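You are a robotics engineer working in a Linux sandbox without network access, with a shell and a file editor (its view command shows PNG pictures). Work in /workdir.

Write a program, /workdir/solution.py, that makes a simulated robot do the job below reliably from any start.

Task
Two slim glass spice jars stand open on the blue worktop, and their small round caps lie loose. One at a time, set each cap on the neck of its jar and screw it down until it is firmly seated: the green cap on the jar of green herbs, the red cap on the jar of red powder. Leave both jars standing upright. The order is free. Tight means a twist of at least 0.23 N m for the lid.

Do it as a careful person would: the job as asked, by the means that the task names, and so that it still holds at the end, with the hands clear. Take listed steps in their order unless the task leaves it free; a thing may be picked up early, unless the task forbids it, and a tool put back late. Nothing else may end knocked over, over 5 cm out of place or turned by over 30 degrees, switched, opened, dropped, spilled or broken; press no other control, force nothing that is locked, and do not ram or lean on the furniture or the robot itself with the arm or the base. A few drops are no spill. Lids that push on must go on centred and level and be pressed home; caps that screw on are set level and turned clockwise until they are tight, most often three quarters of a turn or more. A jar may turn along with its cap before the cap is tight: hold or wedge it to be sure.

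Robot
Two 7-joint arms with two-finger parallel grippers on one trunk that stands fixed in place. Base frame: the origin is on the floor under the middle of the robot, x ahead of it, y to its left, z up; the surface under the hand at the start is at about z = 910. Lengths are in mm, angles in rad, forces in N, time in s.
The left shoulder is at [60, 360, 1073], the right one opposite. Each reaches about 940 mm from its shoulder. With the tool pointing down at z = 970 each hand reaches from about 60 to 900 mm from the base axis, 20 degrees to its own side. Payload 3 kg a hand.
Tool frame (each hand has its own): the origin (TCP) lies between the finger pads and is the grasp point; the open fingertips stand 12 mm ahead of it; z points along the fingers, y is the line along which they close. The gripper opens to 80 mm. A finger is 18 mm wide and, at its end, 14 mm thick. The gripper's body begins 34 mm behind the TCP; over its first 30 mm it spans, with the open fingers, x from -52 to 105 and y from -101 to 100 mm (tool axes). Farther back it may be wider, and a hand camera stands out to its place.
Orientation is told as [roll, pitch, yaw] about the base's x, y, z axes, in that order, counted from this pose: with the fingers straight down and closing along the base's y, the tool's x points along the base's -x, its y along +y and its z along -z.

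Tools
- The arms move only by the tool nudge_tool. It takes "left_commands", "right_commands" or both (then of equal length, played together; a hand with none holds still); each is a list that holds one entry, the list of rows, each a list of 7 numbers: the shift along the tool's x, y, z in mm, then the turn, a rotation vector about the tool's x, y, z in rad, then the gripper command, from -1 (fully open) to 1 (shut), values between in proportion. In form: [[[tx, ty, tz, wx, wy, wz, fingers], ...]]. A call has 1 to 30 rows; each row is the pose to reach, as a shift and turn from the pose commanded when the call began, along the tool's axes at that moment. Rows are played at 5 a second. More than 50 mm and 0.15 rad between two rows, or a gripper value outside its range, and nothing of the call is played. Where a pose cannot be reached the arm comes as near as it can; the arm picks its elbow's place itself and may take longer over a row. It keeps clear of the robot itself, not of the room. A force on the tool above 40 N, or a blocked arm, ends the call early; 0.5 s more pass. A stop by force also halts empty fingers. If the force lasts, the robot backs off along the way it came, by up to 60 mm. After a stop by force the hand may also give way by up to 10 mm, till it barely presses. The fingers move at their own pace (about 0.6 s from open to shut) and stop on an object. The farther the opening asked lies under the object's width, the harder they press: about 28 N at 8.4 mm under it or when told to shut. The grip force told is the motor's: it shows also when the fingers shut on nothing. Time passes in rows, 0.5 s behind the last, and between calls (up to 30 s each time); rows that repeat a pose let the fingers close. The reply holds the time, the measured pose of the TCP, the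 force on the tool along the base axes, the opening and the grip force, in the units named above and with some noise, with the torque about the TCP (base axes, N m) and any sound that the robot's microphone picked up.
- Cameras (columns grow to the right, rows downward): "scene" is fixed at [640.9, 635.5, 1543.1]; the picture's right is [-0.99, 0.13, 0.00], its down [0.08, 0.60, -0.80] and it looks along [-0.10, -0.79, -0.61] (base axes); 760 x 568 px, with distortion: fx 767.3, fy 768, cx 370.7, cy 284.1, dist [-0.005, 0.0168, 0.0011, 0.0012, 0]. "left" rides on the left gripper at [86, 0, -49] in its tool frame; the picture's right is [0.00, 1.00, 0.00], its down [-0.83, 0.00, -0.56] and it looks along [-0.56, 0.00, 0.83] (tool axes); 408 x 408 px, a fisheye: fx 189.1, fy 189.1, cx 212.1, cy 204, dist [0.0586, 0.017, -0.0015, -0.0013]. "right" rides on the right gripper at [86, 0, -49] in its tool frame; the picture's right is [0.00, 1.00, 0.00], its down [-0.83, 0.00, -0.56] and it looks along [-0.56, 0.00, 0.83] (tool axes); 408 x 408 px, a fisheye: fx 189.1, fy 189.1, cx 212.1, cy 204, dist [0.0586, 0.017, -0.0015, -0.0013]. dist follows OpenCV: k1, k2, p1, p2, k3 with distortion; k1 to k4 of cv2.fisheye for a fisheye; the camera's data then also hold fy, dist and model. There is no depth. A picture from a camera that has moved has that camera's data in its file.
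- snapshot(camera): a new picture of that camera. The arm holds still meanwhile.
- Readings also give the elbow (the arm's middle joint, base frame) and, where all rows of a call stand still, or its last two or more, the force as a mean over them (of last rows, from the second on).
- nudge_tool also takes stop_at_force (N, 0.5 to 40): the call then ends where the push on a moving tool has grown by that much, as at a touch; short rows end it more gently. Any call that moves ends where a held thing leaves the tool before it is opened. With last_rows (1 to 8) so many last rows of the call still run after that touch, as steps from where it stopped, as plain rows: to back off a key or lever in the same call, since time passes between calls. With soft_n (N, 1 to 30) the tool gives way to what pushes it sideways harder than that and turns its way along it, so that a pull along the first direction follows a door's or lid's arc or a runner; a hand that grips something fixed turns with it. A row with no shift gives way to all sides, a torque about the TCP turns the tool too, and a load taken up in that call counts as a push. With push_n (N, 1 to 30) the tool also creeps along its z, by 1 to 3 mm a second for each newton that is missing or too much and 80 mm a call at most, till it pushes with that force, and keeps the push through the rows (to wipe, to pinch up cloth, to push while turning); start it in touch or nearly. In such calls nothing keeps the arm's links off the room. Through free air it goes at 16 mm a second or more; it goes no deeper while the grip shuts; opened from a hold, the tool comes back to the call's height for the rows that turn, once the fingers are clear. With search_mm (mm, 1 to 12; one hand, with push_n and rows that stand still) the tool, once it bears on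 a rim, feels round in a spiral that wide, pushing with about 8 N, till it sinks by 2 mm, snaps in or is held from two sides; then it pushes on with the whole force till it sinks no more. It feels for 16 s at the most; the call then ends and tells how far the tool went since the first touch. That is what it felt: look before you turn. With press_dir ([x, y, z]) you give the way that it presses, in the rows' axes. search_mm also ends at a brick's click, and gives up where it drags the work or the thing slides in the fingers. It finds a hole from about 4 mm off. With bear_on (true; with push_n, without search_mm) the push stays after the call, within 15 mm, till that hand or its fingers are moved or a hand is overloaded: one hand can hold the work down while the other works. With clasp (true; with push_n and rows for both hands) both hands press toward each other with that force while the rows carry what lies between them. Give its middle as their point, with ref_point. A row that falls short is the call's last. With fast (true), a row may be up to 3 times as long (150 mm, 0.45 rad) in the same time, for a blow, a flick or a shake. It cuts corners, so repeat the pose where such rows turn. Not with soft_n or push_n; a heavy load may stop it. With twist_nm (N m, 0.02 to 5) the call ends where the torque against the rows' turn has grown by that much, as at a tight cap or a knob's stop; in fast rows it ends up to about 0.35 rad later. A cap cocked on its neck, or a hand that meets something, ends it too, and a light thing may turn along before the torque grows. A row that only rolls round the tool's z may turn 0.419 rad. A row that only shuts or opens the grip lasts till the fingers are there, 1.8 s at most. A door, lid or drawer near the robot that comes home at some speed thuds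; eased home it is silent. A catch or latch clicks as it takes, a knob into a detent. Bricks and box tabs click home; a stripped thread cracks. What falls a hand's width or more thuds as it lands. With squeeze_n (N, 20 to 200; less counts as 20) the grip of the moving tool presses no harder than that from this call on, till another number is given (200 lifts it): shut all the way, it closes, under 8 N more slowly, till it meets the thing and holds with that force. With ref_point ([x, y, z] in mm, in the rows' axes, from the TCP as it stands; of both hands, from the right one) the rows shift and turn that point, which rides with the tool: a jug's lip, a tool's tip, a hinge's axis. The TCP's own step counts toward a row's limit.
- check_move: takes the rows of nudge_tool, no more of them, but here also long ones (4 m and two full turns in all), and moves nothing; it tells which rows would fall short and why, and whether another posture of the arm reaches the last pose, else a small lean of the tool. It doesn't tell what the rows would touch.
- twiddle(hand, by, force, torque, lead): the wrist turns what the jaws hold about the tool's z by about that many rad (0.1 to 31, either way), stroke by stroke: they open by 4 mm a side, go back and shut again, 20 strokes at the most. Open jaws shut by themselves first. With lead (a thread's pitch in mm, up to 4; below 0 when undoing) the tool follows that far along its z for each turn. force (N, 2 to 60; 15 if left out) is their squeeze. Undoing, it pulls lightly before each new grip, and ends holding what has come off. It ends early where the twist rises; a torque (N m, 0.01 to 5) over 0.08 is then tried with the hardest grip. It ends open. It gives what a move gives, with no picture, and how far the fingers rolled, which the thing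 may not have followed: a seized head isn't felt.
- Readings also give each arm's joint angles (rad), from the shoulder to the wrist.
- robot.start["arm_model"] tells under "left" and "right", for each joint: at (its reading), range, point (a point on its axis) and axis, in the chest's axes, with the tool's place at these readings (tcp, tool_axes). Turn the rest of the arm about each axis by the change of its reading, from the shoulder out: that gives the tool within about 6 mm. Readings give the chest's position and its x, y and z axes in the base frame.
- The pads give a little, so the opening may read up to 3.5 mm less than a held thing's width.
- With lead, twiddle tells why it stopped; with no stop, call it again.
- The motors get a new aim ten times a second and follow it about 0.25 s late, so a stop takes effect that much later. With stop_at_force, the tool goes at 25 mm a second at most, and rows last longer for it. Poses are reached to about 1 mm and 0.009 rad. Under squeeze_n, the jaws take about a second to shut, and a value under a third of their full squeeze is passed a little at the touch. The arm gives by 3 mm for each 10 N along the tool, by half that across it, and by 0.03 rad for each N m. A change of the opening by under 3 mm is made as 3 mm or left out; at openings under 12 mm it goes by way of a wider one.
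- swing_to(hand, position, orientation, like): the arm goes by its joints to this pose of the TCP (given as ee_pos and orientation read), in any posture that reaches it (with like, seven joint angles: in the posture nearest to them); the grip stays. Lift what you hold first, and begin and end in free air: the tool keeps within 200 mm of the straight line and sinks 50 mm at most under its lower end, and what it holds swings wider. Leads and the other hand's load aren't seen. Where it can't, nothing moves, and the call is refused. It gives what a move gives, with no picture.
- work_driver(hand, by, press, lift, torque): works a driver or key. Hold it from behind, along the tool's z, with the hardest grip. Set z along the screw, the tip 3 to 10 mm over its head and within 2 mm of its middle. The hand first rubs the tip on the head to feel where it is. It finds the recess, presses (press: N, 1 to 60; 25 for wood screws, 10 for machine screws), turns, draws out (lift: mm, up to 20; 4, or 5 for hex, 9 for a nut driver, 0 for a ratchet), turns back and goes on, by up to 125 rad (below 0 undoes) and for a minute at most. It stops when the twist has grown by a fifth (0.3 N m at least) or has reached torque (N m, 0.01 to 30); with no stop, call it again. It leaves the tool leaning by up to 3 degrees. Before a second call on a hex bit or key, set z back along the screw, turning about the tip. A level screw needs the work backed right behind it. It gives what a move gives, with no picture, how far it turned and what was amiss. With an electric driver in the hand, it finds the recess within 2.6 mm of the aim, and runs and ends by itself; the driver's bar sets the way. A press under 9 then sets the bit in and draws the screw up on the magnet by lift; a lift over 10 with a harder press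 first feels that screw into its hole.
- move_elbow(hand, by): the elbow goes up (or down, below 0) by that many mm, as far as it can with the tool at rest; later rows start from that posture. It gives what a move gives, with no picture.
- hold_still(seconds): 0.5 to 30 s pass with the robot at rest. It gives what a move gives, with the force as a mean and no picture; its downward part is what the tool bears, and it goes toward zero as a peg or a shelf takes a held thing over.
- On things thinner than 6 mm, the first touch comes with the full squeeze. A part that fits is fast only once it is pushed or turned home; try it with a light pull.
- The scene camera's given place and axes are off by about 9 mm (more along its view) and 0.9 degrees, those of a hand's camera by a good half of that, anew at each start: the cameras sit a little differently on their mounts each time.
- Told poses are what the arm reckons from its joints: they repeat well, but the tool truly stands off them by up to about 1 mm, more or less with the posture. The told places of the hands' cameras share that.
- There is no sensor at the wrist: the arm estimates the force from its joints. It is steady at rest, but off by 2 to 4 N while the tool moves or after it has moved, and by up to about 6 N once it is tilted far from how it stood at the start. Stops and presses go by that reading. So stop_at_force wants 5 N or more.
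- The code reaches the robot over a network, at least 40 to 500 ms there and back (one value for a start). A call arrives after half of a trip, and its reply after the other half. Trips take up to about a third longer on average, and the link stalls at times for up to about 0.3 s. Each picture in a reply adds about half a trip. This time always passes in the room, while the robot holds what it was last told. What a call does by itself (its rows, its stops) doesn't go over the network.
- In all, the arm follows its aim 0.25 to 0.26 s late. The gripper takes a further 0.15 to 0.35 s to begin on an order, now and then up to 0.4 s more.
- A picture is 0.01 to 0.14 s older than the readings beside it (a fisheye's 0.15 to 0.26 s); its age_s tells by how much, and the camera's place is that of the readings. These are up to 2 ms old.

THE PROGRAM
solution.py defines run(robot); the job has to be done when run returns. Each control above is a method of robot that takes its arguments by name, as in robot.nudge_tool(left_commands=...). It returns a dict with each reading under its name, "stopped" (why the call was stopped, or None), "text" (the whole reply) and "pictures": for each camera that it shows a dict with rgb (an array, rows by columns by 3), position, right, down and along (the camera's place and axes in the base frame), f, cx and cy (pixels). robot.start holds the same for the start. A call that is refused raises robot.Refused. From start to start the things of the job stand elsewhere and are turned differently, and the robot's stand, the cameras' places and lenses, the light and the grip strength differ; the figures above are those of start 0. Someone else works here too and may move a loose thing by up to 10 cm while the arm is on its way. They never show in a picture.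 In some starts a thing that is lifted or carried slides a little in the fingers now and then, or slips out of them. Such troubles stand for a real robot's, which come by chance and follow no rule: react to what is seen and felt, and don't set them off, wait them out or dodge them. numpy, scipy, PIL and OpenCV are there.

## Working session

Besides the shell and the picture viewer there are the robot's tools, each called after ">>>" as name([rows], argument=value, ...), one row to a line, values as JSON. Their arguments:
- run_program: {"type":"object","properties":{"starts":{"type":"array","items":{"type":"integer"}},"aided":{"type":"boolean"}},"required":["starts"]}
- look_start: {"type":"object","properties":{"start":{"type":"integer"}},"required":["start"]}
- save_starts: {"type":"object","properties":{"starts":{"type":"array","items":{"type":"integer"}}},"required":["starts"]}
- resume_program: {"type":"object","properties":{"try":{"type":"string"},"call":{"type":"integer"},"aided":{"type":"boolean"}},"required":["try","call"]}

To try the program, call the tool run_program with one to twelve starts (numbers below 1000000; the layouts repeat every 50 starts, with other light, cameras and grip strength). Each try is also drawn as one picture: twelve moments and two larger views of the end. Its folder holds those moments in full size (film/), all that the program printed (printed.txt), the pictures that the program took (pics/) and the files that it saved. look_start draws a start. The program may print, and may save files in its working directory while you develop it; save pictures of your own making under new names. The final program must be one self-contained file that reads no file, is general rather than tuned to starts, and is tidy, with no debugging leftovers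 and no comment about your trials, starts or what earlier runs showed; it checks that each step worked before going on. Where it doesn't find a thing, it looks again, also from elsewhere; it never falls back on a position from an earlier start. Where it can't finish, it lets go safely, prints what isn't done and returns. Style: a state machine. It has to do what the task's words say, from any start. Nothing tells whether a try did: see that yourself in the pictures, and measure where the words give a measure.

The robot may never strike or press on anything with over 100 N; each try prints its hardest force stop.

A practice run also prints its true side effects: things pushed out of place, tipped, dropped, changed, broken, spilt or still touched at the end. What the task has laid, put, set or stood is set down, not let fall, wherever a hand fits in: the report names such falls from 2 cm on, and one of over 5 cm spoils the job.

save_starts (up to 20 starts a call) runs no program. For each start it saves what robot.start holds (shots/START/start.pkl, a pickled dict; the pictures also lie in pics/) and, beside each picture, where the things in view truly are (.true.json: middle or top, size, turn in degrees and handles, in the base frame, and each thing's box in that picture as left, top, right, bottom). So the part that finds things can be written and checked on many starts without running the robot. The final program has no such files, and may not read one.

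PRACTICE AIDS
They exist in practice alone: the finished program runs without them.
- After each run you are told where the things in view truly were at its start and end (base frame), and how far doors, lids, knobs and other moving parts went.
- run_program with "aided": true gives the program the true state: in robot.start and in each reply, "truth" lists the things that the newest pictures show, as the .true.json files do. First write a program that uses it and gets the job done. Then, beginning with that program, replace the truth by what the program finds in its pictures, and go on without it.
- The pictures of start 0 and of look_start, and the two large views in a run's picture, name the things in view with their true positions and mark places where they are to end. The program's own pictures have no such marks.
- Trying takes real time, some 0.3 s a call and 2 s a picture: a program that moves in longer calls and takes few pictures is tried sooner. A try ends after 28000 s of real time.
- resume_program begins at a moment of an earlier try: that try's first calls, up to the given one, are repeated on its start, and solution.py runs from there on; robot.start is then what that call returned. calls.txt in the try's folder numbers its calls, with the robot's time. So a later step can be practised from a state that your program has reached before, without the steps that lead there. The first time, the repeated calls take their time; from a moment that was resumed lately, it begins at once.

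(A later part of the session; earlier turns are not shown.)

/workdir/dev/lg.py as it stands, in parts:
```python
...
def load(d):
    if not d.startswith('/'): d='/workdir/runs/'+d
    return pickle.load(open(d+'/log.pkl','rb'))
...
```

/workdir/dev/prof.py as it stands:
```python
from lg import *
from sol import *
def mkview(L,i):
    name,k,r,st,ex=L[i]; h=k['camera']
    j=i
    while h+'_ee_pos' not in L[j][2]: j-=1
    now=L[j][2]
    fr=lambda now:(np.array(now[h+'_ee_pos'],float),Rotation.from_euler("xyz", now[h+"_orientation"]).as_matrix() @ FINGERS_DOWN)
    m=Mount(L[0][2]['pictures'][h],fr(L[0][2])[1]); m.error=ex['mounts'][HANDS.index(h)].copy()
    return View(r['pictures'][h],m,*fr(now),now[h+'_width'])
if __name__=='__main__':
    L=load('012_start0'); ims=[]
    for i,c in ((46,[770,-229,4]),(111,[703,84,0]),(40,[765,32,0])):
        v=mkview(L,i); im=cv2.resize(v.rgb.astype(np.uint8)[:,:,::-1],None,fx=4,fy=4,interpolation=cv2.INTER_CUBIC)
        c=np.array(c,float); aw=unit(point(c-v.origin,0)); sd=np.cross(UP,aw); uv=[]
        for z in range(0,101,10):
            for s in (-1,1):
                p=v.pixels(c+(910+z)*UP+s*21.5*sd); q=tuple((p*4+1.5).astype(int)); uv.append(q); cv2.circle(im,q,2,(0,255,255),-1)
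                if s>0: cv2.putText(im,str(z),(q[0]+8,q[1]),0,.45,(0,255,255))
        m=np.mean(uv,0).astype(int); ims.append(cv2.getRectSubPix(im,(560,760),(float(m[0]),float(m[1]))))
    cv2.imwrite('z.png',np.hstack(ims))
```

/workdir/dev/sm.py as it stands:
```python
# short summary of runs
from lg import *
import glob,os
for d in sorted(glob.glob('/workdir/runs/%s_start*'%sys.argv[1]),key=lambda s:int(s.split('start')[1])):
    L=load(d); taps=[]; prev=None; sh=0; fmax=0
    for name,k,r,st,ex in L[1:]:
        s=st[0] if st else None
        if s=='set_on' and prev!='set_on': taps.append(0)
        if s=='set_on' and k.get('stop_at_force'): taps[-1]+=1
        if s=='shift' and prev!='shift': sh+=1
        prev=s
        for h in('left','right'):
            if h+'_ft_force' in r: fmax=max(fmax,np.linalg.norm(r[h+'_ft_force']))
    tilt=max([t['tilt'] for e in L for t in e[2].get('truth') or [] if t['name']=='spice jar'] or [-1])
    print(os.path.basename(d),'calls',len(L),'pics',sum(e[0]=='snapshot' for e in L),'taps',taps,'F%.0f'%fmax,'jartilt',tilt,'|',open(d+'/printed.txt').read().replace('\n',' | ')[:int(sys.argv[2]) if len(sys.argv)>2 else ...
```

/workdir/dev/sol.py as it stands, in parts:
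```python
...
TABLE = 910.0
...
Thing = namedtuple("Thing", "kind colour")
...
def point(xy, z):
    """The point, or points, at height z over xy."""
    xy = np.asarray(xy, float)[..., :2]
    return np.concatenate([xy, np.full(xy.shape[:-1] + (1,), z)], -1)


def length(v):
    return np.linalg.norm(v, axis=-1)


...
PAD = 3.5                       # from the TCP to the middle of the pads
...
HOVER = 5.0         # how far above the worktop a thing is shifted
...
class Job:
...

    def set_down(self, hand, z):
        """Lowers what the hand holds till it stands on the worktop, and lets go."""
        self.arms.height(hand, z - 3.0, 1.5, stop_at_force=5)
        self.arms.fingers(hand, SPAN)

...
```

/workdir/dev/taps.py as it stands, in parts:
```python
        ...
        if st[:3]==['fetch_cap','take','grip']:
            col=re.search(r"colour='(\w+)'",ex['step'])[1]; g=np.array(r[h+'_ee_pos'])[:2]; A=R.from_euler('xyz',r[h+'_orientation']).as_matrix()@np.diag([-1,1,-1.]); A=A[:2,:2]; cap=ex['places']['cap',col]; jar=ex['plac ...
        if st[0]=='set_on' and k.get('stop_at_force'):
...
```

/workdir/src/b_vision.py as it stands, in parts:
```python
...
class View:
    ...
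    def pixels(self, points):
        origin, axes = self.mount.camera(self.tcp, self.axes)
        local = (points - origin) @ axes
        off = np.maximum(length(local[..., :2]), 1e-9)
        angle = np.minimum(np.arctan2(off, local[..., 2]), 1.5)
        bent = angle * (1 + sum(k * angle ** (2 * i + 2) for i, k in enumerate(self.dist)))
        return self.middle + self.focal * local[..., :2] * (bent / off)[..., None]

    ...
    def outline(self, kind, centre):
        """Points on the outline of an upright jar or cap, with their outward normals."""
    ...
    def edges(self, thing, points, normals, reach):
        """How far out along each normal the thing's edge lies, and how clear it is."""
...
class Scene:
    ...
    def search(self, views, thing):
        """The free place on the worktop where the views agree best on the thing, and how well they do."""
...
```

>>> run_program(starts=[66,2,14,10,13,15,17,18,19,20,21,22], aided=true)

```text
start 66: the program ran to its end; ended at 510 s after 239 calls; force stops 0; side effects: none; picture: runs/030_start66/film.png
truly, at the start (base frame, mm): spice jar middle [423.0, -77.0, 960.0], turned -42.0 degrees; spice jar middle [519.0, -159.0, 960.0], turned -23.0 degrees; lid middle [520.0, 115.0, 919.0], turned -90.0 degrees; lid middle [520.0, -85.0, 919.0], turned -90.0 degrees; red canister lid middle [950.0, -405.0, 1065.0], turned -90.0 degrees; cooker-side drawer middle [606.0, 80.0, 771.0], slid to 0.0 (shut 0.0, open 380.0); red canister middle [950.0, -405.0, 990.0], turned -90.0 degrees; cooker oven dial middle [448.0, 342.0, 857.0], turned to 0.0 degrees (shut 0.0, open 260.0)
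truly, at the end (base frame, mm): spice jar middle [423.0, -76.0, 960.0], turned -45.0 degrees; spice jar middle [550.0, -176.0, 960.0], turned -30.0 degrees; cooker front right knob middle [448.0, 473.0, 857.0], turned to 180.0 degrees (shut 180.0, open 0.0); batter bowl middle [377.0, -711.0, 978.0], turned -66.0 degrees; cooker oven dial middle [448.0, 342.0, 857.0], turned to 0.0 degrees (shut 0.0, open 260.0); lid middle [550.0, -176.0, 1004.0], turned -8.0 degrees; lid middle [423.0, -76.0, 1005.0], turned 4.0 degrees
truly, parts that move: cooker-side drawer slides from 0 (shut) to 380 (open) mm: 0 at the start, 0 to 0 on the way, 0 at the end; cooker oven dial turns from 0 (shut) to 260 (open) degrees: 0 at the start, 0 to 0 on the way, 0 at the end; cooker front right knob turns from 180 (shut) to 0 (open) degrees: 180 at the start, 180 to 180 on the way, 180 at the end; cooker back right knob turns from 180 (shut) to 0 (open) degrees: 180 at the start, 180 to 180 on the way, 180 at the end; corner drawer slides from 0 (shut) to 380 (open) mm: 0 at the start, 0 to 0 on the way, 0 at the end
total 4.87 0.06
fetch_cap: the green jar doesn't show where it should
fetch_cap: the green jar doesn't show where it should
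total 4.63 0.18
Both caps are on tight.

start 2: the program ran to its end; ended at 447 s after 283 calls; force stops 0; side effects: none; picture: runs/030_start2/film.png
truly, at the start (base frame, mm): spice jar middle [703.0, -282.0, 960.0], turned 54.0 degrees; spice jar middle [855.0, -414.0, 960.0], turned -2.0 degrees; lid middle [620.0, -106.0, 919.0], turned -90.0 degrees; lid middle [620.0, -306.0, 919.0], turned -90.0 degrees
truly, at the end (base frame, mm): spice jar middle [704.0, -282.0, 960.0], turned 53.0 degrees; spice jar middle [858.0, -416.0, 960.0], turned -7.0 degrees; cooker front right knob middle [548.0, 423.0, 857.0], turned to 180.0 degrees (shut 180.0, open 0.0); cooker back right knob middle [548.0, 555.0, 857.0], turned to 180.0 degrees (shut 180.0, open 0.0); batter bowl middle [477.0, -760.0, 978.0], turned -66.0 degrees; cooker oven dial middle [548.0, 292.0, 857.0], turned to 0.0 degrees (shut 0.0, open 260.0); lid middle [704.0, -282.0, 1004.0], turned -1.0 degrees
truly, parts that move: cooker oven dial turns from 0 (shut) to 260 (open) degrees: 0 at the start, 0 to 0 on the way, 0 at the end; cooker-side drawer slides from 0 (shut) to 380 (open) mm: 0 at the start, 0 to 0 on the way, 0 at the end; cooker front right knob turns from 180 (shut) to 0 (open) degrees: 180 at the start, 180 to 180 on the way, 180 at the end; cooker back right knob turns from 180 (shut) to 0 (open) degrees: 180 at the start, 180 to 180 on the way, 180 at the end; corner drawer slides from 0 (shut) to 380 (open) mm: 0 at the start, 0 to 0 on the way, 0 at the end
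total 4.79 0.16
total 4.82 0.05
Both caps are on tight.

start 14: the program ran to its end; ended at 409 s after 255 calls; force stops 0; side effects: none; picture: runs/030_start14/film.png
truly, at the start (base frame, mm): spice jar middle [751.0, -265.0, 960.0], turned -8.0 degrees; spice jar middle [696.0, -518.0, 960.0], turned -121.0 degrees; lid middle [570.0, -29.0, 919.0], turned -90.0 degrees; lid middle [570.0, -229.0, 919.0], turned -90.0 degrees; batter bowl middle [427.0, -711.0, 978.0], turned -66.0 degrees
truly, at the end (base frame, mm): spice jar middle [748.0, -266.0, 960.0], turned -9.0 degrees; spice jar middle [679.0, -489.0, 960.0], turned -127.0 degrees; batter bowl middle [427.0, -711.0, 978.0], turned -66.0 degrees; cooker front right knob middle [498.0, 473.0, 857.0], turned to 180.0 degrees (shut 180.0, open 0.0); cooker oven dial middle [498.0, 342.0, 857.0], turned to 0.0 degrees (shut 0.0, open 260.0); lid middle [679.0, -489.0, 1004.0], turned -4.0 degrees; cooker back right knob middle [498.0, 604.0, 857.0], turned to 180.0 degrees (shut 180.0, open 0.0)
truly, parts that move: cooker-side drawer slides from 0 (shut) to 380 (open) mm: 0 at the start, 0 to 0 on the way, 0 at the end; cooker oven dial turns from 0 (shut) to 260 (open) degrees: 0 at the start, 0 to 0 on the way, 0 at the end; cooker front right knob turns from 180 (shut) to 0 (open) degrees: 180 at the start, 180 to 180 on the way, 180 at the end; corner drawer slides from 0 (shut) to 380 (open) mm: 0 at the start, 0 to 0 on the way, 0 at the end; cooker back right knob turns from 180 (shut) to 0 (open) degrees: 180 at the start, 180 to 180 on the way, 180 at the end; microwave power dial turns from -60 (shut) to 60 (open) degrees: 60 at the start, 60 to 60 on the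 way, 60 at the end; microwave timer dial turns from 0 (shut) to 270 (open) degrees: 0 at the start, 0 to 0 on the way, 0 at the end; microwave door turns from 0 (shut) to 92 (open) degrees: 0 at the start, 0 to 0 on the way, 0 at the end
total 4.61 0.03
total 4.97 0.04
Both caps are on tight.

start 10: the program ran to its end; ended at 459 s after 256 calls; force stops 0; side effects: none; picture: runs/030_start10/film.png
truly, at the start (base frame, mm): spice jar middle [761.0, -133.0, 960.0], turned 35.0 degrees; spice jar middle [760.0, -237.0, 960.0], turned 90.0 degrees; lid middle [635.0, 20.0, 919.0], turned -90.0 degrees; lid middle [635.0, -180.0, 919.0], turned -90.0 degrees; cooker-side drawer middle [655.0, 80.0, 771.0], slid to 0.0 (shut 0.0, open 380.0); batter bowl middle [427.0, -710.0, 978.0], turned -66.0 degrees; cooker oven dial middle [498.0, 342.0, 857.0], turned to 0.0 degrees (shut 0.0, open 260.0); corner drawer middle [655.0, -285.0, 770.0], slid to 0.0 (shut 0.0, open 380.0)
truly, at the end (base frame, mm): spice jar middle [761.0, -133.0, 960.0], turned 34.0 degrees; spice jar middle [756.0, -230.0, 960.0], turned 85.0 degrees; batter bowl middle [427.0, -710.0, 978.0], turned -66.0 degrees; cooker front right knob middle [498.0, 473.0, 857.0], turned to 180.0 degrees (shut 180.0, open 0.0); cooker oven dial middle [498.0, 342.0, 857.0], turned to 0.0 degrees (shut 0.0, open 260.0); cooker back right knob middle [498.0, 604.0, 857.0], turned to 180.0 degrees (shut 180.0, open 0.0)
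truly, parts that move: cooker-side drawer slides from 0 (shut) to 380 (open) mm: 0 at the start, 0 to 0 on the way, 0 at the end; cooker oven dial turns from 0 (shut) to 260 (open) degrees: 0 at the start, 0 to 0 on the way, 0 at the end; corner drawer slides from 0 (shut) to 380 (open) mm: 0 at the start, 0 to 0 on the way, 0 at the end; cooker front right knob turns from 180 (shut) to 0 (open) degrees: 180 at the start, 180 to 180 on the way, 180 at the end; cooker back right knob turns from 180 (shut) to 0 (open) degrees: 180 at the start, 180 to 180 on the way, 180 at the end
total 4.71 0.08
hold_jar: the green jar doesn't show where it should
total 4.77 0.02
Both caps are on tight.

start 13: the program ran to its end; ended at 1143 s after 639 calls; force stops 0; side effects: none; picture: runs/030_start13/film.png
truly, at the start (base frame, mm): spice jar middle [623.0, -105.0, 960.0], turned 52.0 degrees; spice jar middle [686.0, -216.0, 960.0], turned -152.0 degrees; lid middle [620.0, -243.0, 919.0], turned -90.0 degrees; lid middle [620.0, -43.0, 919.0], turned -90.0 degrees; corner drawer middle [705.0, -285.0, 770.0], slid to 0.0 (shut 0.0, open 380.0); batter bowl middle [477.0, -710.0, 978.0], turned -66.0 degrees
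truly, at the end (base frame, mm): spice jar middle [657.0, -107.0, 960.0], turned 51.0 degrees; spice jar middle [708.0, -134.0, 960.0], turned -157.0 degrees; batter bowl middle [477.0, -710.0, 978.0], turned -66.0 degrees; cooker front right knob middle [548.0, 473.0, 857.0], turned to 180.0 degrees (shut 180.0, open 0.0); cooker oven dial middle [548.0, 342.0, 857.0], turned to 0.0 degrees (shut 0.0, open 260.0); baking sheet middle [151.0, -699.0, 915.0], turned -90.0 degrees; cooker back right knob middle [548.0, 604.0, 857.0], turned to 180.0 degrees (shut 180.0, open 0.0)
truly, parts that move: corner drawer slides from 0 (shut) to 380 (open) mm: 0 at the start, 0 to 0 on the way, 0 at the end; cooker oven dial turns from 0 (shut) to 260 (open) degrees: 0 at the start, 0 to 0 on the way, 0 at the end; cooker-side drawer slides from 0 (shut) to 380 (open) mm: 0 at the start, 0 to 0 on the way, 0 at the end; cooker front right knob turns from 180 (shut) to 0 (open) degrees: 180 at the start, 180 to 180 on the way, 180 at the end; cooker back right knob turns from 180 (shut) to 0 (open) degrees: 180 at the start, 180 to 180 on the way, 180 at the end
shift: the red jar doesn't show where it should
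shift: the red jar doesn't hang straight in the fingers
shift: the green jar doesn't hang straight in the fingers
shift: the red jar doesn't show where it should
shift: the red jar doesn't hang straight in the fingers
total 4.78 0.03
shift: the green jar doesn't hang straight in the fingers
total 4.75 0.25
shift: the red jar doesn't hang straight in the fingers
shift: the red jar doesn't hang straight in the fingers
shift: the red jar doesn't hang straight in the fingers
shift: the red jar doesn't hang straight in the fingers
shift: the red jar doesn't show where it should
shift: the red jar doesn't show where it should
shift: the red jar doesn't show where it should
shift: the red jar doesn't hang straight in the fingers
Not found: the red jar
Both caps are on tight.

start 15: the program ran to its end; ended at 455 s after 237 calls; force stops 0; side effects: none; picture: runs/030_start15/film.png
truly, at the start (base frame, mm): spice jar middle [504.0, -297.0, 960.0], turned 61.0 degrees; spice jar middle [660.0, -346.0, 960.0], turned -137.0 degrees; lid middle [516.0, -30.0, 919.0], turned -90.0 degrees; lid middle [516.0, -230.0, 919.0], turned -90.0 degrees; batter bowl middle [427.0, -760.0, 978.0], turned -66.0 degrees; cooker-side drawer middle [655.0, 30.0, 771.0], slid to 0.0 (shut 0.0, open 380.0); corner drawer middle [655.0, -335.0, 770.0], slid to 0.0 (shut 0.0, open 380.0)
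truly, at the end (base frame, mm): spice jar middle [503.0, -296.0, 960.0], turned 45.0 degrees; spice jar middle [660.0, -347.0, 960.0], turned -150.0 degrees; lid middle [503.0, -296.0, 1004.0], turned -17.0 degrees; cooker front right knob middle [498.0, 423.0, 857.0], turned to 180.0 degrees (shut 180.0, open 0.0); lid middle [660.0, -347.0, 1004.0], turned -20.0 degrees; cooker back right knob middle [498.0, 554.0, 857.0], turned to 180.0 degrees (shut 180.0, open 0.0); cooker oven dial middle [498.0, 292.0, 857.0], turned to 0.0 degrees (shut 0.0, open 260.0); batter bowl middle [427.0, -760.0, 978.0], turned -66.0 degrees
truly, parts that move: cooker-side drawer slides from 0 (shut) to 380 (open) mm: 0 at the start, 0 to 0 on the way, 0 at the end; corner drawer slides from 0 (shut) to 380 (open) mm: 0 at the start, 0 to 0 on the way, 0 at the end; cooker oven dial turns from 0 (shut) to 260 (open) degrees: 0 at the start, 0 to 0 on the way, 0 at the end; cooker front right knob turns from 180 (shut) to 0 (open) degrees: 180 at the start, 180 to 180 on the way, 180 at the end; cooker back right knob turns from 180 (shut) to 0 (open) degrees: 180 at the start, 180 to 180 on the way, 180 at the end
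total 5.01 0.03
hold_jar: the green jar doesn't show where it should
total 5.02 0.24
Both caps are on tight.

start 17: the program ran to its end; ended at 578 s after 296 calls; force stops 0; side effects: none; picture: runs/030_start17/film.png
truly, at the start (base frame, mm): spice jar middle [748.0, 134.0, 960.0], turned -150.0 degrees; spice jar middle [764.0, 11.0, 960.0], turned 144.0 degrees; lid middle [620.0, 197.0, 919.0], turned -90.0 degrees; cooker oven dial middle [548.0, 342.0, 857.0], turned to 0.0 degrees (shut 0.0, open 260.0); cooker front right knob middle [548.0, 473.0, 857.0], turned to 180.0 degrees (shut 180.0, open 0.0); lid middle [620.0, -3.0, 919.0], turned -90.0 degrees; cooker back right knob middle [548.0, 604.0, 857.0], turned to 180.0 degrees (shut 180.0, open 0.0)
truly, at the end (base frame, mm): spice jar middle [748.0, 134.0, 960.0], turned -151.0 degrees; spice jar middle [764.0, 11.0, 960.0], turned 139.0 degrees; batter bowl middle [477.0, -710.0, 978.0], turned -66.0 degrees; cooker front right knob middle [548.0, 473.0, 857.0], turned to 180.0 degrees (shut 180.0, open 0.0); cooker oven dial middle [548.0, 342.0, 857.0], turned to 0.0 degrees (shut 0.0, open 260.0); baking sheet middle [151.0, -699.0, 915.0], turned -90.0 degrees; cooker back right knob middle [548.0, 604.0, 857.0], turned to 180.0 degrees (shut 180.0, open 0.0)
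truly, parts that move: cooker oven dial turns from 0 (shut) to 260 (open) degrees: 0 at the start, 0 to 0 on the way, 0 at the end; cooker front right knob turns from 180 (shut) to 0 (open) degrees: 180 at the start, 180 to 180 on the way, 180 at the end; cooker back right knob turns from 180 (shut) to 0 (open) degrees: 180 at the start, 180 to 180 on the way, 180 at the end; cooker-side drawer slides from 0 (shut) to 380 (open) mm: 0 at the start, 0 to 0 on the way, 0 at the end; corner drawer slides from 0 (shut) to 380 (open) mm: 0 at the start, 0 to 0 on the way, 0 at the end
total 4.8 0.04
total 4.74 0.12
shift: the green jar doesn't hang straight in the fingers
shift: the green jar doesn't hang straight in the fingers
Both caps are on tight.

start 18: the program ran to its end; ended at 387 s after 226 calls; force stops 0; side effects: none; picture: runs/030_start18/film.png
truly, at the start (base frame, mm): spice jar middle [725.0, -141.0, 960.0], turned 64.0 degrees; spice jar middle [662.0, -326.0, 960.0], turned 143.0 degrees; lid middle [561.0, -230.0, 919.0], turned -90.0 degrees; lid middle [561.0, -30.0, 919.0], turned -90.0 degrees; corner drawer middle [705.0, -335.0, 770.0], slid to 0.0 (shut 0.0, open 380.0)
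truly, at the end (base frame, mm): spice jar middle [693.0, -125.0, 960.0], turned 62.0 degrees; spice jar middle [631.0, -273.0, 960.0], turned 135.0 degrees; lid middle [631.0, -273.0, 1004.0], turned -8.0 degrees; cooker front right knob middle [548.0, 423.0, 857.0], turned to 180.0 degrees (shut 180.0, open 0.0); cooker back right knob middle [548.0, 554.0, 857.0], turned to 180.0 degrees (shut 180.0, open 0.0); batter bowl middle [477.0, -761.0, 978.0], turned -66.0 degrees; cooker oven dial middle [548.0, 292.0, 857.0], turned to 0.0 degrees (shut 0.0, open 260.0)
truly, parts that move: corner drawer slides from 0 (shut) to 380 (open) mm: 0 at the start, 0 to 0 on the way, 0 at the end; cooker oven dial turns from 0 (shut) to 260 (open) degrees: 0 at the start, 0 to 0 on the way, 0 at the end; cooker-side drawer slides from 0 (shut) to 380 (open) mm: 0 at the start, 0 to 0 on the way, 0 at the end; cooker front right knob turns from 180 (shut) to 0 (open) degrees: 180 at the start, 180 to 180 on the way, 180 at the end; cooker back right knob turns from 180 (shut) to 0 (open) degrees: 180 at the start, 180 to 180 on the way, 180 at the end
total 4.75 0.06
total 5.2 0.03
Both caps are on tight.

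start 19: the program ran to its end; ended at 432 s after 227 calls; force stops 0; side effects: none; picture: runs/030_start19/film.png
truly, at the start (base frame, mm): spice jar middle [658.0, 3.0, 960.0], turned -121.0 degrees; spice jar middle [723.0, -264.0, 960.0], turned -174.0 degrees; lid middle [442.0, 20.0, 919.0], turned -90.0 degrees; cooker oven dial middle [448.0, 342.0, 857.0], turned to 0.0 degrees (shut 0.0, open 260.0); lid middle [442.0, -180.0, 919.0], turned -90.0 degrees; red canister lid middle [872.0, -500.0, 1065.0], turned -90.0 degrees; cooker-side drawer middle [605.0, 80.0, 771.0], slid to 0.0 (shut 0.0, open 380.0); red canister middle [872.0, -500.0, 990.0], turned -90.0 degrees
truly, at the end (base frame, mm): spice jar middle [657.0, 4.0, 960.0], turned -129.0 degrees; spice jar middle [723.0, -264.0, 960.0], turned 179.0 degrees; cooker front right knob middle [448.0, 473.0, 857.0], turned to 180.0 degrees (shut 180.0, open 0.0); batter bowl middle [377.0, -710.0, 978.0], turned -66.0 degrees; cooker oven dial middle [448.0, 342.0, 857.0], turned to 0.0 degrees (shut 0.0, open 260.0)
truly, parts that move: cooker oven dial turns from 0 (shut) to 260 (open) degrees: 0 at the start, 0 to 0 on the way, 0 at the end; cooker-side drawer slides from 0 (shut) to 380 (open) mm: 0 at the start, 0 to 0 on the way, 0 at the end; cooker front right knob turns from 180 (shut) to 0 (open) degrees: 180 at the start, 180 to 180 on the way, 180 at the end; corner drawer slides from 0 (shut) to 380 (open) mm: 0 at the start, 0 to 0 on the way, 0 at the end; cooker back right knob turns from 180 (shut) to 0 (open) degrees: 180 at the start, 180 to 180 on the way, 180 at the end
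total 4.87 0.03
hold_jar: the red jar doesn't show where it should
total 4.92 0.04
Both caps are on tight.

start 20: the program ran to its end; ended at 301 s after 158 calls; force stops 0; side effects: none; picture: runs/030_start20/film.png
truly, at the start (base frame, mm): spice jar middle [642.0, 151.0, 960.0], turned 179.0 degrees; spice jar middle [631.0, -38.0, 960.0], turned 77.0 degrees; lid middle [520.0, -19.0, 919.0], turned -90.0 degrees; lid middle [520.0, 181.0, 919.0], turned -90.0 degrees; red canister lid middle [950.0, -339.0, 1065.0], turned -90.0 degrees; cooker oven dial middle [448.0, 342.0, 857.0], turned to 0.0 degrees (shut 0.0, open 260.0); red canister middle [950.0, -339.0, 990.0], turned -90.0 degrees; cooker front right knob middle [448.0, 473.0, 857.0], turned to 180.0 degrees (shut 180.0, open 0.0); corner drawer middle [605.0, -285.0, 770.0], slid to 0.0 (shut 0.0, open 380.0)
truly, at the end (base frame, mm): spice jar middle [640.0, 151.0, 960.0], turned 178.0 degrees; spice jar middle [632.0, -39.0, 960.0], turned 76.0 degrees; cooker front right knob middle [448.0, 473.0, 857.0], turned to 180.0 degrees (shut 180.0, open 0.0); batter bowl middle [377.0, -711.0, 978.0], turned -66.0 degrees; cooker oven dial middle [448.0, 342.0, 857.0], turned to 0.0 degrees (shut 0.0, open 260.0)
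truly, parts that move: cooker oven dial turns from 0 (shut) to 260 (open) degrees: 0 at the start, 0 to 0 on the way, 0 at the end; cooker front right knob turns from 180 (shut) to 0 (open) degrees: 180 at the start, 180 to 180 on the way, 180 at the end; corner drawer slides from 0 (shut) to 380 (open) mm: 0 at the start, 0 to 0 on the way, 0 at the end; cooker-side drawer slides from 0 (shut) to 380 (open) mm: 0 at the start, 0 to 0 on the way, 0 at the end; cooker back right knob turns from 180 (shut) to 0 (open) degrees: 180 at the start, 180 to 180 on the way, 180 at the end
total 4.75 0.07
total 4.75 0.11
Both caps are on tight.

start 21: the program ran to its end; ended at 367 s after 202 calls; force stops 0; side effects: none; picture: runs/030_start21/film.png
truly, at the start (base frame, mm): spice jar middle [701.0, -95.0, 960.0], turned 29.0 degrees; spice jar middle [696.0, -225.0, 960.0], turned 36.0 degrees; lid middle [527.0, 20.0, 919.0], turned -90.0 degrees; lid middle [527.0, -180.0, 919.0], turned -90.0 degrees; red canister lid middle [957.0, -500.0, 1065.0], turned -90.0 degrees; cooker oven dial middle [498.0, 342.0, 857.0], turned to 0.0 degrees (shut 0.0, open 260.0)
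truly, at the end (base frame, mm): spice jar middle [700.0, -94.0, 960.0], turned 26.0 degrees; spice jar middle [700.0, -230.0, 960.0], turned 36.0 degrees; batter bowl middle [427.0, -711.0, 978.0], turned -66.0 degrees; cooker front right knob middle [498.0, 473.0, 857.0], turned to 180.0 degrees (shut 180.0, open 0.0); cooker oven dial middle [498.0, 342.0, 857.0], turned to 0.0 degrees (shut 0.0, open 260.0); cooker back right knob middle [498.0, 604.0, 857.0], turned to 180.0 degrees (shut 180.0, open 0.0)
truly, parts that move: cooker oven dial turns from 0 (shut) to 260 (open) degrees: 0 at the start, 0 to 0 on the way, 0 at the end; cooker-side drawer slides from 0 (shut) to 380 (open) mm: 0 at the start, 0 to 0 on the way, 0 at the end; cooker front right knob turns from 180 (shut) to 0 (open) degrees: 180 at the start, 180 to 180 on the way, 180 at the end; cooker back right knob turns from 180 (shut) to 0 (open) degrees: 180 at the start, 180 to 180 on the way, 180 at the end
total 4.79 0.03
total 4.75 0.06
Both caps are on tight.

start 22: the program ran to its end; ended at 486 s after 226 calls; force stops 0; side effects: none; picture: runs/030_start22/film.png
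truly, at the start (base frame, mm): spice jar middle [615.0, -27.0, 960.0], turned -178.0 degrees; spice jar middle [584.0, -318.0, 960.0], turned 50.0 degrees; lid middle [520.0, 91.0, 919.0], turned -90.0 degrees; lid middle [520.0, -109.0, 919.0], turned -90.0 degrees; cooker oven dial middle [448.0, 292.0, 857.0], turned to 0.0 degrees (shut 0.0, open 260.0)
truly, at the end (base frame, mm): spice jar middle [615.0, -25.0, 960.0], turned 178.0 degrees; spice jar middle [583.0, -326.0, 960.0], turned 37.0 degrees; lid middle [583.0, -326.0, 1004.0], turned -9.0 degrees; cooker front right knob middle [448.0, 423.0, 857.0], turned to 180.0 degrees (shut 180.0, open 0.0); cooker back right knob middle [448.0, 554.0, 857.0], turned to 180.0 degrees (shut 180.0, open 0.0); cooker oven dial middle [448.0, 292.0, 857.0], turned to 0.0 degrees (shut 0.0, open 260.0); batter bowl middle [377.0, -760.0, 978.0], turned -66.0 degrees
truly, parts that move: cooker oven dial turns from 0 (shut) to 260 (open) degrees: 0 at the start, 0 to 0 on the way, 0 at the end; cooker-side drawer slides from 0 (shut) to 380 (open) mm: 0 at the start, 0 to 0 on the way, 0 at the end; cooker front right knob turns from 180 (shut) to 0 (open) degrees: 180 at the start, 180 to 180 on the way, 180 at the end; cooker back right knob turns from 180 (shut) to 0 (open) degrees: 180 at the start, 180 to 180 on the way, 180 at the end; corner drawer slides from 0 (shut) to 380 (open) mm: 0 at the start, 0 to 0 on the way, 0 at the end; cooker back left knob turns from 180 (shut) to 0 (open) degrees: 180 at the start, 180 to 180 on the way, 180 at the end
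total 4.77 0.03
hold_jar: the red jar doesn't show where it should
total 4.91 0.02
Both caps are on tight.
```

```bash
cd /workdir/dev; python sm.py 030 | cut -c1-70; cat > al.py <<'E'
# pictures that raised alarms
from prof import *
import glob,os,re
def jartruth(L,i,p):
    for j in list(range(i,max(i-3,0),-1)):
        for t in L[j][2].get('truth') or []:
            if t['name']=='spice jar' and length(np.array(t['centre'][:2])-p)<25: return np.array(t['centre']),t['tilt']
    return None,None
def draw(v,thing,place,lift,txt,size=320):
    im=cv2.resize(v.rgb.astype(np.uint8)[:,:,::-1],None,fx=4,fy=4,interpolation=cv2.INTER_CUBIC)
    pts,nr=v.outline(thing.kind,point(place,lift))
    if len(pts):
        off,cl=v.edges(thing,pts,nr,5.)
        for p,n,o,c in zip(pts,nr,off,cl):
            cv2.circle(im,tuple((v.pixels(p)*4+1.5).astype(int)),2,(0,255,255),-1)
            if c>.5: cv2.circle(im,tuple((v.pixels(p+o*n)*4+1.5).astype(int)),3,(255,0,255),-1)
    m=v.pixels(point(place,TABLE+45))*4
    im=cv2.resize(cv2.getRectSubPix(im,(560,560),(float(m[0]),float(m[1]))),(size,size),interpolation=cv2.INTER_AREA)
    for n,t in enumerate(txt): cv2.putText(im,t,(3,14+15*n),0,.45,(255,255,255),1)
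    return im
def alarms(L):
    for i,e in enumerate(L):
        if e[3][:1]==['recover'] and L[i-1][3][0]!='recover':
            j=max(j for j in range(i) if L[j][0]=='snapshot')
            if all(L[q][3][1:2]==['set_down'] for q in range(j+1,i)): yield j
def case(L,j):
    st,ex=L[j][3],L[j][4]; v=mkview(L,j); c=re.search(r"colour='(\w+)'",ex['step'])[1]; jar=Thing('jar',c); lift=0.
    place=ex['places'].get(tuple(jar))
    if 'hang' in st: place=(v.tcp+PAD*v.axes[:,2])[:2]; lift=0. if 'grip' in L[j-1][3] else HOVER
    return v,jar,place,lift
def sheet(ims,n=6):
    while len(ims)%n: ims.append(ims[0]*0)
    cv2.imwrite('z.png',np.vstack([np.hstack(ims[i:i+n]) for i in range(0,len(ims),n)]))
if __name__=='__main__':
  ims=[]
  for d in sorted(sum([glob.glob('/workdir/runs/%s*'%a) for a in sys.argv[1:]],[])):
    L=load(d)
    for j in alarms(L):
        v,jar,place,lift=case(L,j); tc,tilt=jartruth(L,j,place)
        ims.append(draw(v,jar,place,lift,[f"{os.path.basename(d)} {j} {'/'.join(L[j][3][:2])}",f"true {None if tc is None else (tc-[*place,960+lift]).round()} t{tilt}"]))
  sheet(ims[:30])
E
python al.py 030_ 025_start6
```

```text
030_start2 calls 284 pics 81 taps [1, 1] F7 jartilt 1 | 
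030_start10 calls 257 pics 65 taps [1, 1] F8 jartilt 1 | 
030_start13 calls 640 pics 194 taps [1, 4] F7 jartilt 2 | 
030_start14 calls 256 pics 63 taps [1, 3] F9 jartilt 1 | 
030_start15 calls 238 pics 51 taps [1, 1] F12 jartilt 1 | 
030_start17 calls 297 pics 76 taps [1, 1] F8 jartilt 1 | 
030_start18 calls 227 pics 51 taps [1, 1] F9 jartilt 1 | 
030_start19 calls 228 pics 48 taps [4, 1] F9 jartilt 1 | 
030_start20 calls 159 pics 24 taps [4, 1] F8 jartilt 1 | 
030_start21 calls 203 pics 44 taps [1, 1] F8 jartilt 1 | 
030_start22 calls 227 pics 51 taps [1, 1] F8 jartilt 1 | 
030_start66 calls 240 pics 46 taps [2, 8] F7 jartilt 1 | 
```

View /workdir/dev/z.png

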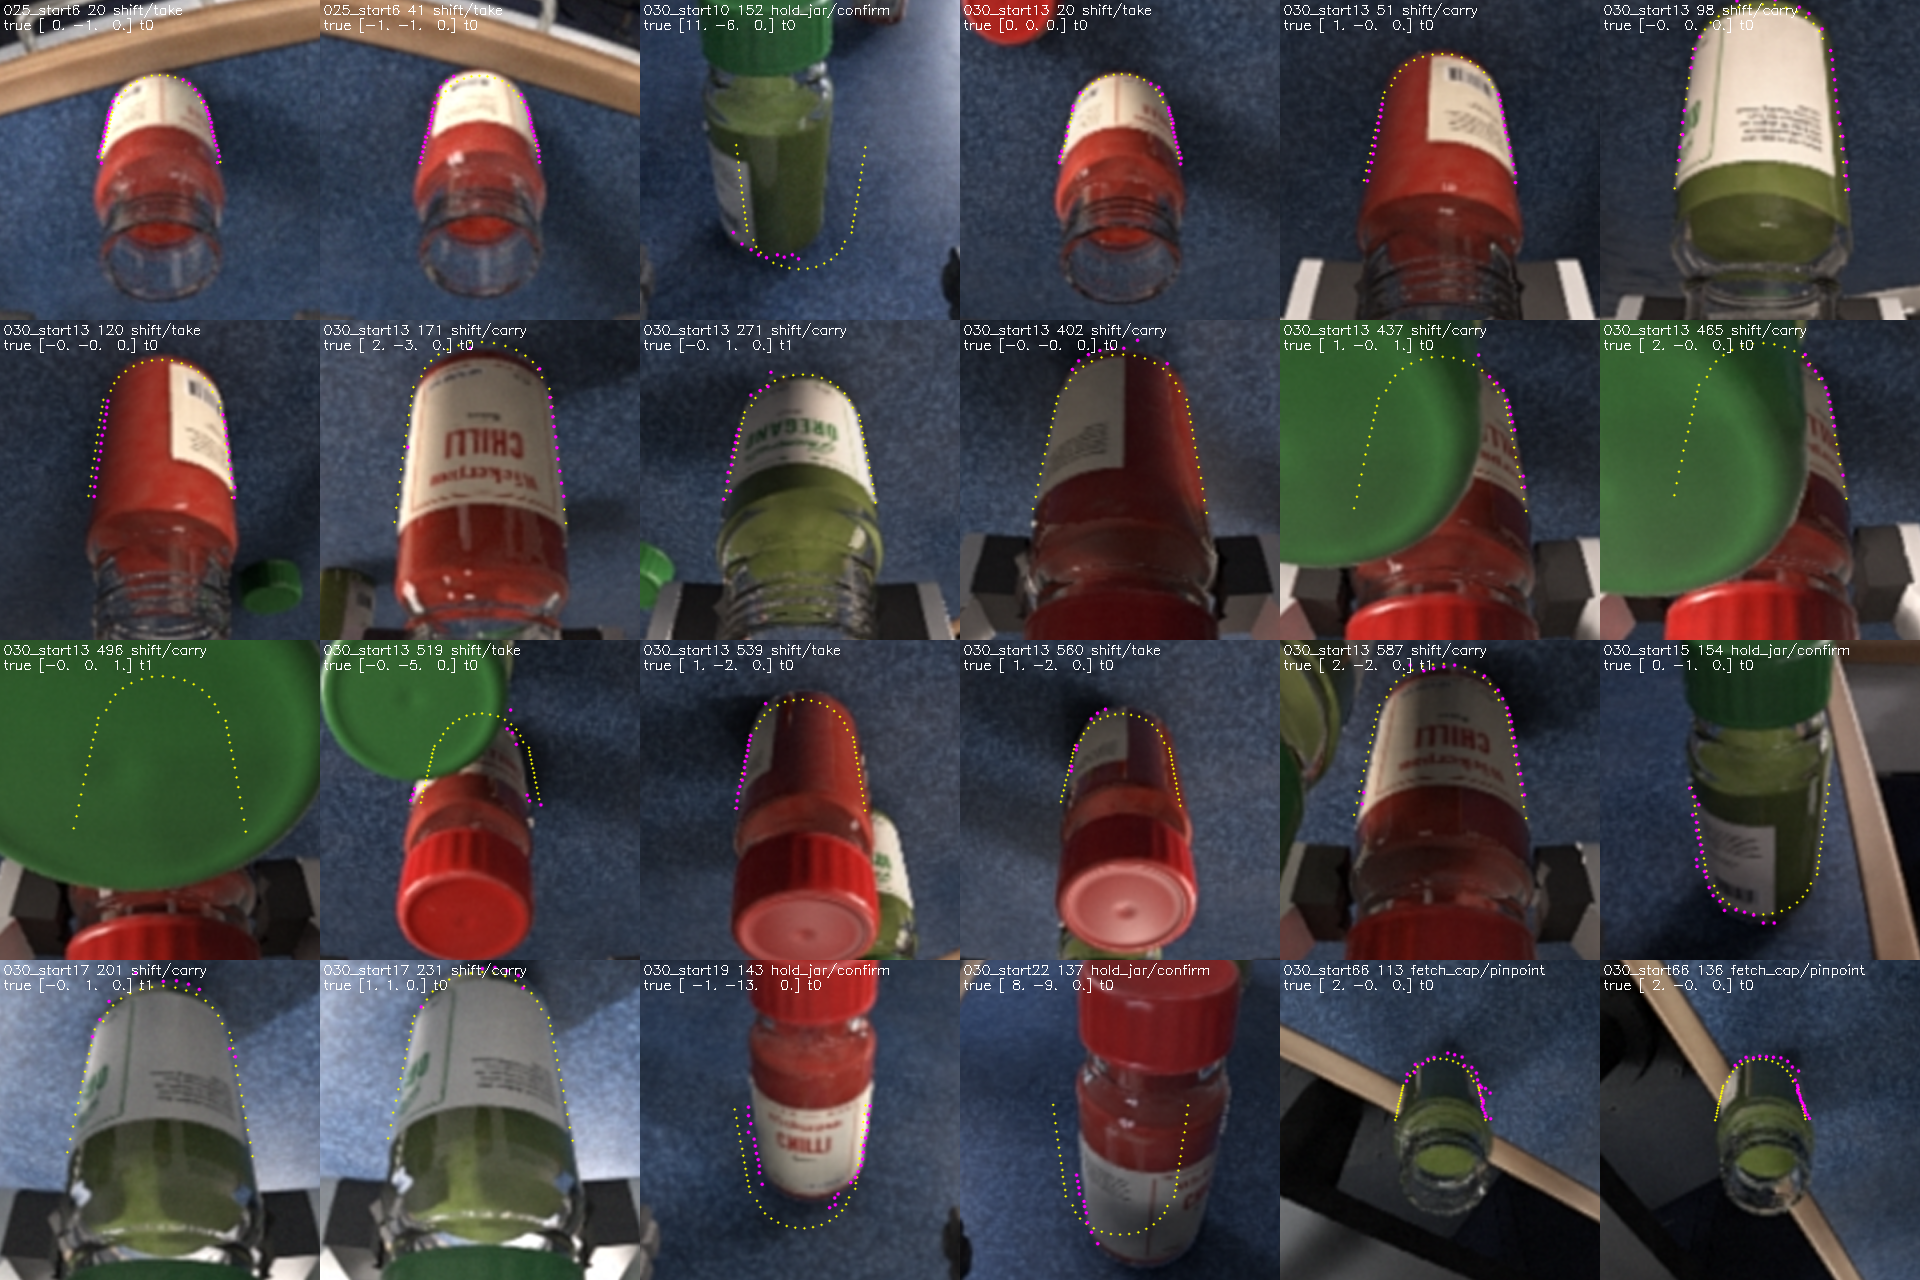

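```bash
cd /workdir/dev; python - <<'E'
from lg import *
import glob,os
np.set_printoptions(precision=2,suppress=True,linewidth=220)
for d in sorted(glob.glob('/workdir/runs/030_*')+glob.glob('/workdir/runs/02[457]_*')):
    L=load(d)
    for i,(n,k,r,st,ex) in enumerate(L):
        if st[:2]==['set_on','fingers']:
            h='left' if 'left_commands' in k else 'right'; p=np.array(r[h+'_ee_pos'])
            j0=max(j for j in range(i) if L[j][1].get('stop_at_force'))
            def g(j,nm):
                t=[t for t in L[j][2]['truth'] if t['name']==nm and np.linalg.norm(np.array(t['centre'][:2])-p[:2])<30]
                return (np.array(t[0]['centre']),t[0]['tilt'],t[0].get('turn')) if t else (np.zeros(3),9,0)
            a,b=g(j0,'spice jar'),g(i,'spice jar'); mv=np.linalg.norm((a[0]-b[0])[:2])
            print(os.path.basename(d).ljust(12),i,h[0],'moved%3.0f'%mv,'w',L[j0][2][h+'_width'],'gf',L[j0][2][h+'_grip_force'],'z',[L[j][2][h+'_ee_pos'][2] for j in range(j0,i+1)],'lid',[int(g(j,'lid')[0][2]) for j in range(j0,i+1)],'F',L[i-1][2][h+'_ft_force'],'T',L[i-1][2][h+'_torque'],[l for l in r['text'].split('\n') if 'sound' in l or 'hear' in l]) if mv>1.5 or '030' in d else None
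E
```

```text
024_start5   62 l moved  2 w 38.4 gf 35.1 z [1013.4, 1013.5] lid [1008, 1007] F [-1.2, 0.0, 0.3] T [0.1, -0.2, 0.09] []
025_start4   60 l moved  5 w 38.1 gf 42.0 z [1013.2, 1013.1] lid [1008, 1007] F [0.0, 0.8, 0.8] T [0.04, 0.03, -0.11] []
030_start10  59 r moved  1 w 38.2 gf 37.9 z [1013.5, 1013.9, 1014.3] lid [1008, 1008, 1007] F [-0.5, -0.7, -0.6] T [0.02, 0.04, 0.0] []
030_start10  145 r moved 12 w 38.0 gf 37.7 z [1013.8, 1014.1, 1014.4] lid [1008, 1008, 1008] F [-0.2, 0.3, 0.0] T [-0.18, 0.02, 0.01] []
030_start13  210 r moved  1 w 38.4 gf 28.6 z [1013.4, 1013.7, 1014.2] lid [1008, 1008, 1007] F [-0.7, 1.1, -1.7] T [-0.02, -0.16, 0.12] []
030_start13  343 r moved  1 w 38.4 gf 28.9 z [1014.0, 1014.3, 1014.5] lid [1008, 1008, 1007] F [-0.1, 2.1, -3.6] T [-0.14, -0.24, 0.12] []
030_start14  58 r moved  1 w 38.1 gf 21.6 z [1013.5, 1013.8, 1014.3] lid [1008, 1008, 1007] F [-0.6, 0.1, -0.6] T [-0.35, 0.03, 0.14] []
030_start14  164 r moved  1 w 38.1 gf 23.0 z [1013.8, 1014.2, 1014.8] lid [1008, 1008, 1007] F [-0.3, -0.1, -0.9] T [-0.03, -0.06, 0.23] []
030_start15  79 r moved  7 w 38.2 gf 35.9 z [1013.4, 1013.7, 1014.1] lid [1007, 1008, 1007] F [-0.3, 0.0, 0.8] T [-0.01, -0.31, 0.32] []
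030_start15  147 r moved  1 w 37.9 gf 35.9 z [1013.5, 1013.9, 1014.4] lid [1008, 1008, 1007] F [-1.0, 0.3, 0.3] T [0.09, -0.27, 0.05] []
030_start17  60 l moved  1 w 38.4 gf 30.2 z [1013.6, 1014.0, 1014.9] lid [1008, 1008, 1007] F [-1.0, -0.5, -0.7] T [0.07, -0.1, 0.06] []
030_start17  145 l moved  1 w 38.2 gf 30.8 z [1013.7, 1014.1, 1014.2] lid [1008, 1008, 1007] F [-0.5, 2.0, 0.0] T [-0.22, 0.1, 0.1] []
030_start18  54 r moved  0 w 38.1 gf 22.4 z [1013.1, 1013.4, 1013.6] lid [1008, 1008, 1007] F [-0.3, -0.2, -0.8] T [0.03, -0.04, -0.05] []
030_start18  148 r moved  1 w 38.1 gf 22.1 z [1013.6, 1013.9, 1014.6] lid [1008, 1008, 1007] F [-0.3, 1.3, -0.8] T [-0.06, 0.05, -0.1] []
030_start19  49 l moved  0 w 38.4 gf 31.8 z [1013.6, 1014.1, 1014.2] lid [1008, 1008, 1007] F [0.0, 3.1, -0.7] T [-0.37, -0.08, -0.02] []
030_start19  136 r moved 12 w 38.4 gf 31.8 z [1014.3, 1014.7, 1014.9] lid [1008, 1008, 1008] F [1.0, -2.0, -0.7] T [0.19, 0.06, 0.03] []
030_start2   54 r moved  1 w 38.4 gf 41.8 z [1013.8, 1014.1, 1014.9] lid [1008, 1008, 1007] F [1.1, 0.2, 1.2] T [-0.14, -0.02, 0.07] []
030_start2   171 r moved  1 w 37.8 gf 41.7 z [1013.2, 1013.4, 1014.3] lid [1008, 1008, 1007] F [-2.3, -1.1, -1.1] T [-0.13, -0.26, 0.05] []
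030_start20  49 l moved  0 w 38.3 gf 36.0 z [1013.4, 1013.5, 1014.0] lid [1008, 1008, 1007] F [0.6, 0.3, -2.2] T [0.08, 0.27, -0.06] []
030_start20  115 l moved  1 w 38.3 gf 36.0 z [1012.6, 1013.1, 1014.1] lid [1008, 1008, 1007] F [1.5, 1.1, -2.3] T [0.06, 0.24, 0.03] []
030_start21  61 r moved  1 w 38.6 gf 27.3 z [1013.2, 1013.5, 1014.3] lid [1008, 1008, 1007] F [-2.0, 0.7, -2.9] T [-0.12, -0.1, 0.0] []
030_start21  131 l moved  0 w 38.0 gf 26.9 z [1013.2, 1013.7, 1014.1] lid [1008, 1008, 1007] F [0.0, -1.1, -1.6] T [0.16, -0.06, -0.01] []
030_start22  38 l moved  0 w 38.5 gf 28.9 z [1013.5, 1013.8, 1014.6] lid [1008, 1008, 1007] F [1.8, 0.8, -1.1] T [-0.11, 0.17, -0.02] []
030_start22  130 r moved 11 w 38.1 gf 28.5 z [1013.8, 1014.3, 1015.0] lid [1008, 1008, 1008] F [0.3, 0.1, -1.2] T [0.06, -0.25, 0.06] []
030_start66  63 r moved  1 w 38.2 gf 36.0 z [1012.3, 1012.9, 1012.9] lid [1008, 1008, 1007] F [-1.0, -0.2, -0.3] T [0.12, -0.07, 0.05] []
030_start66  202 l moved  0 w 37.7 gf 35.7 z [1014.1, 1014.6, 1014.6] lid [1008, 1008, 1007] F [0.0, -0.2, -1.8] T [0.02, -0.11, -0.02] []
```

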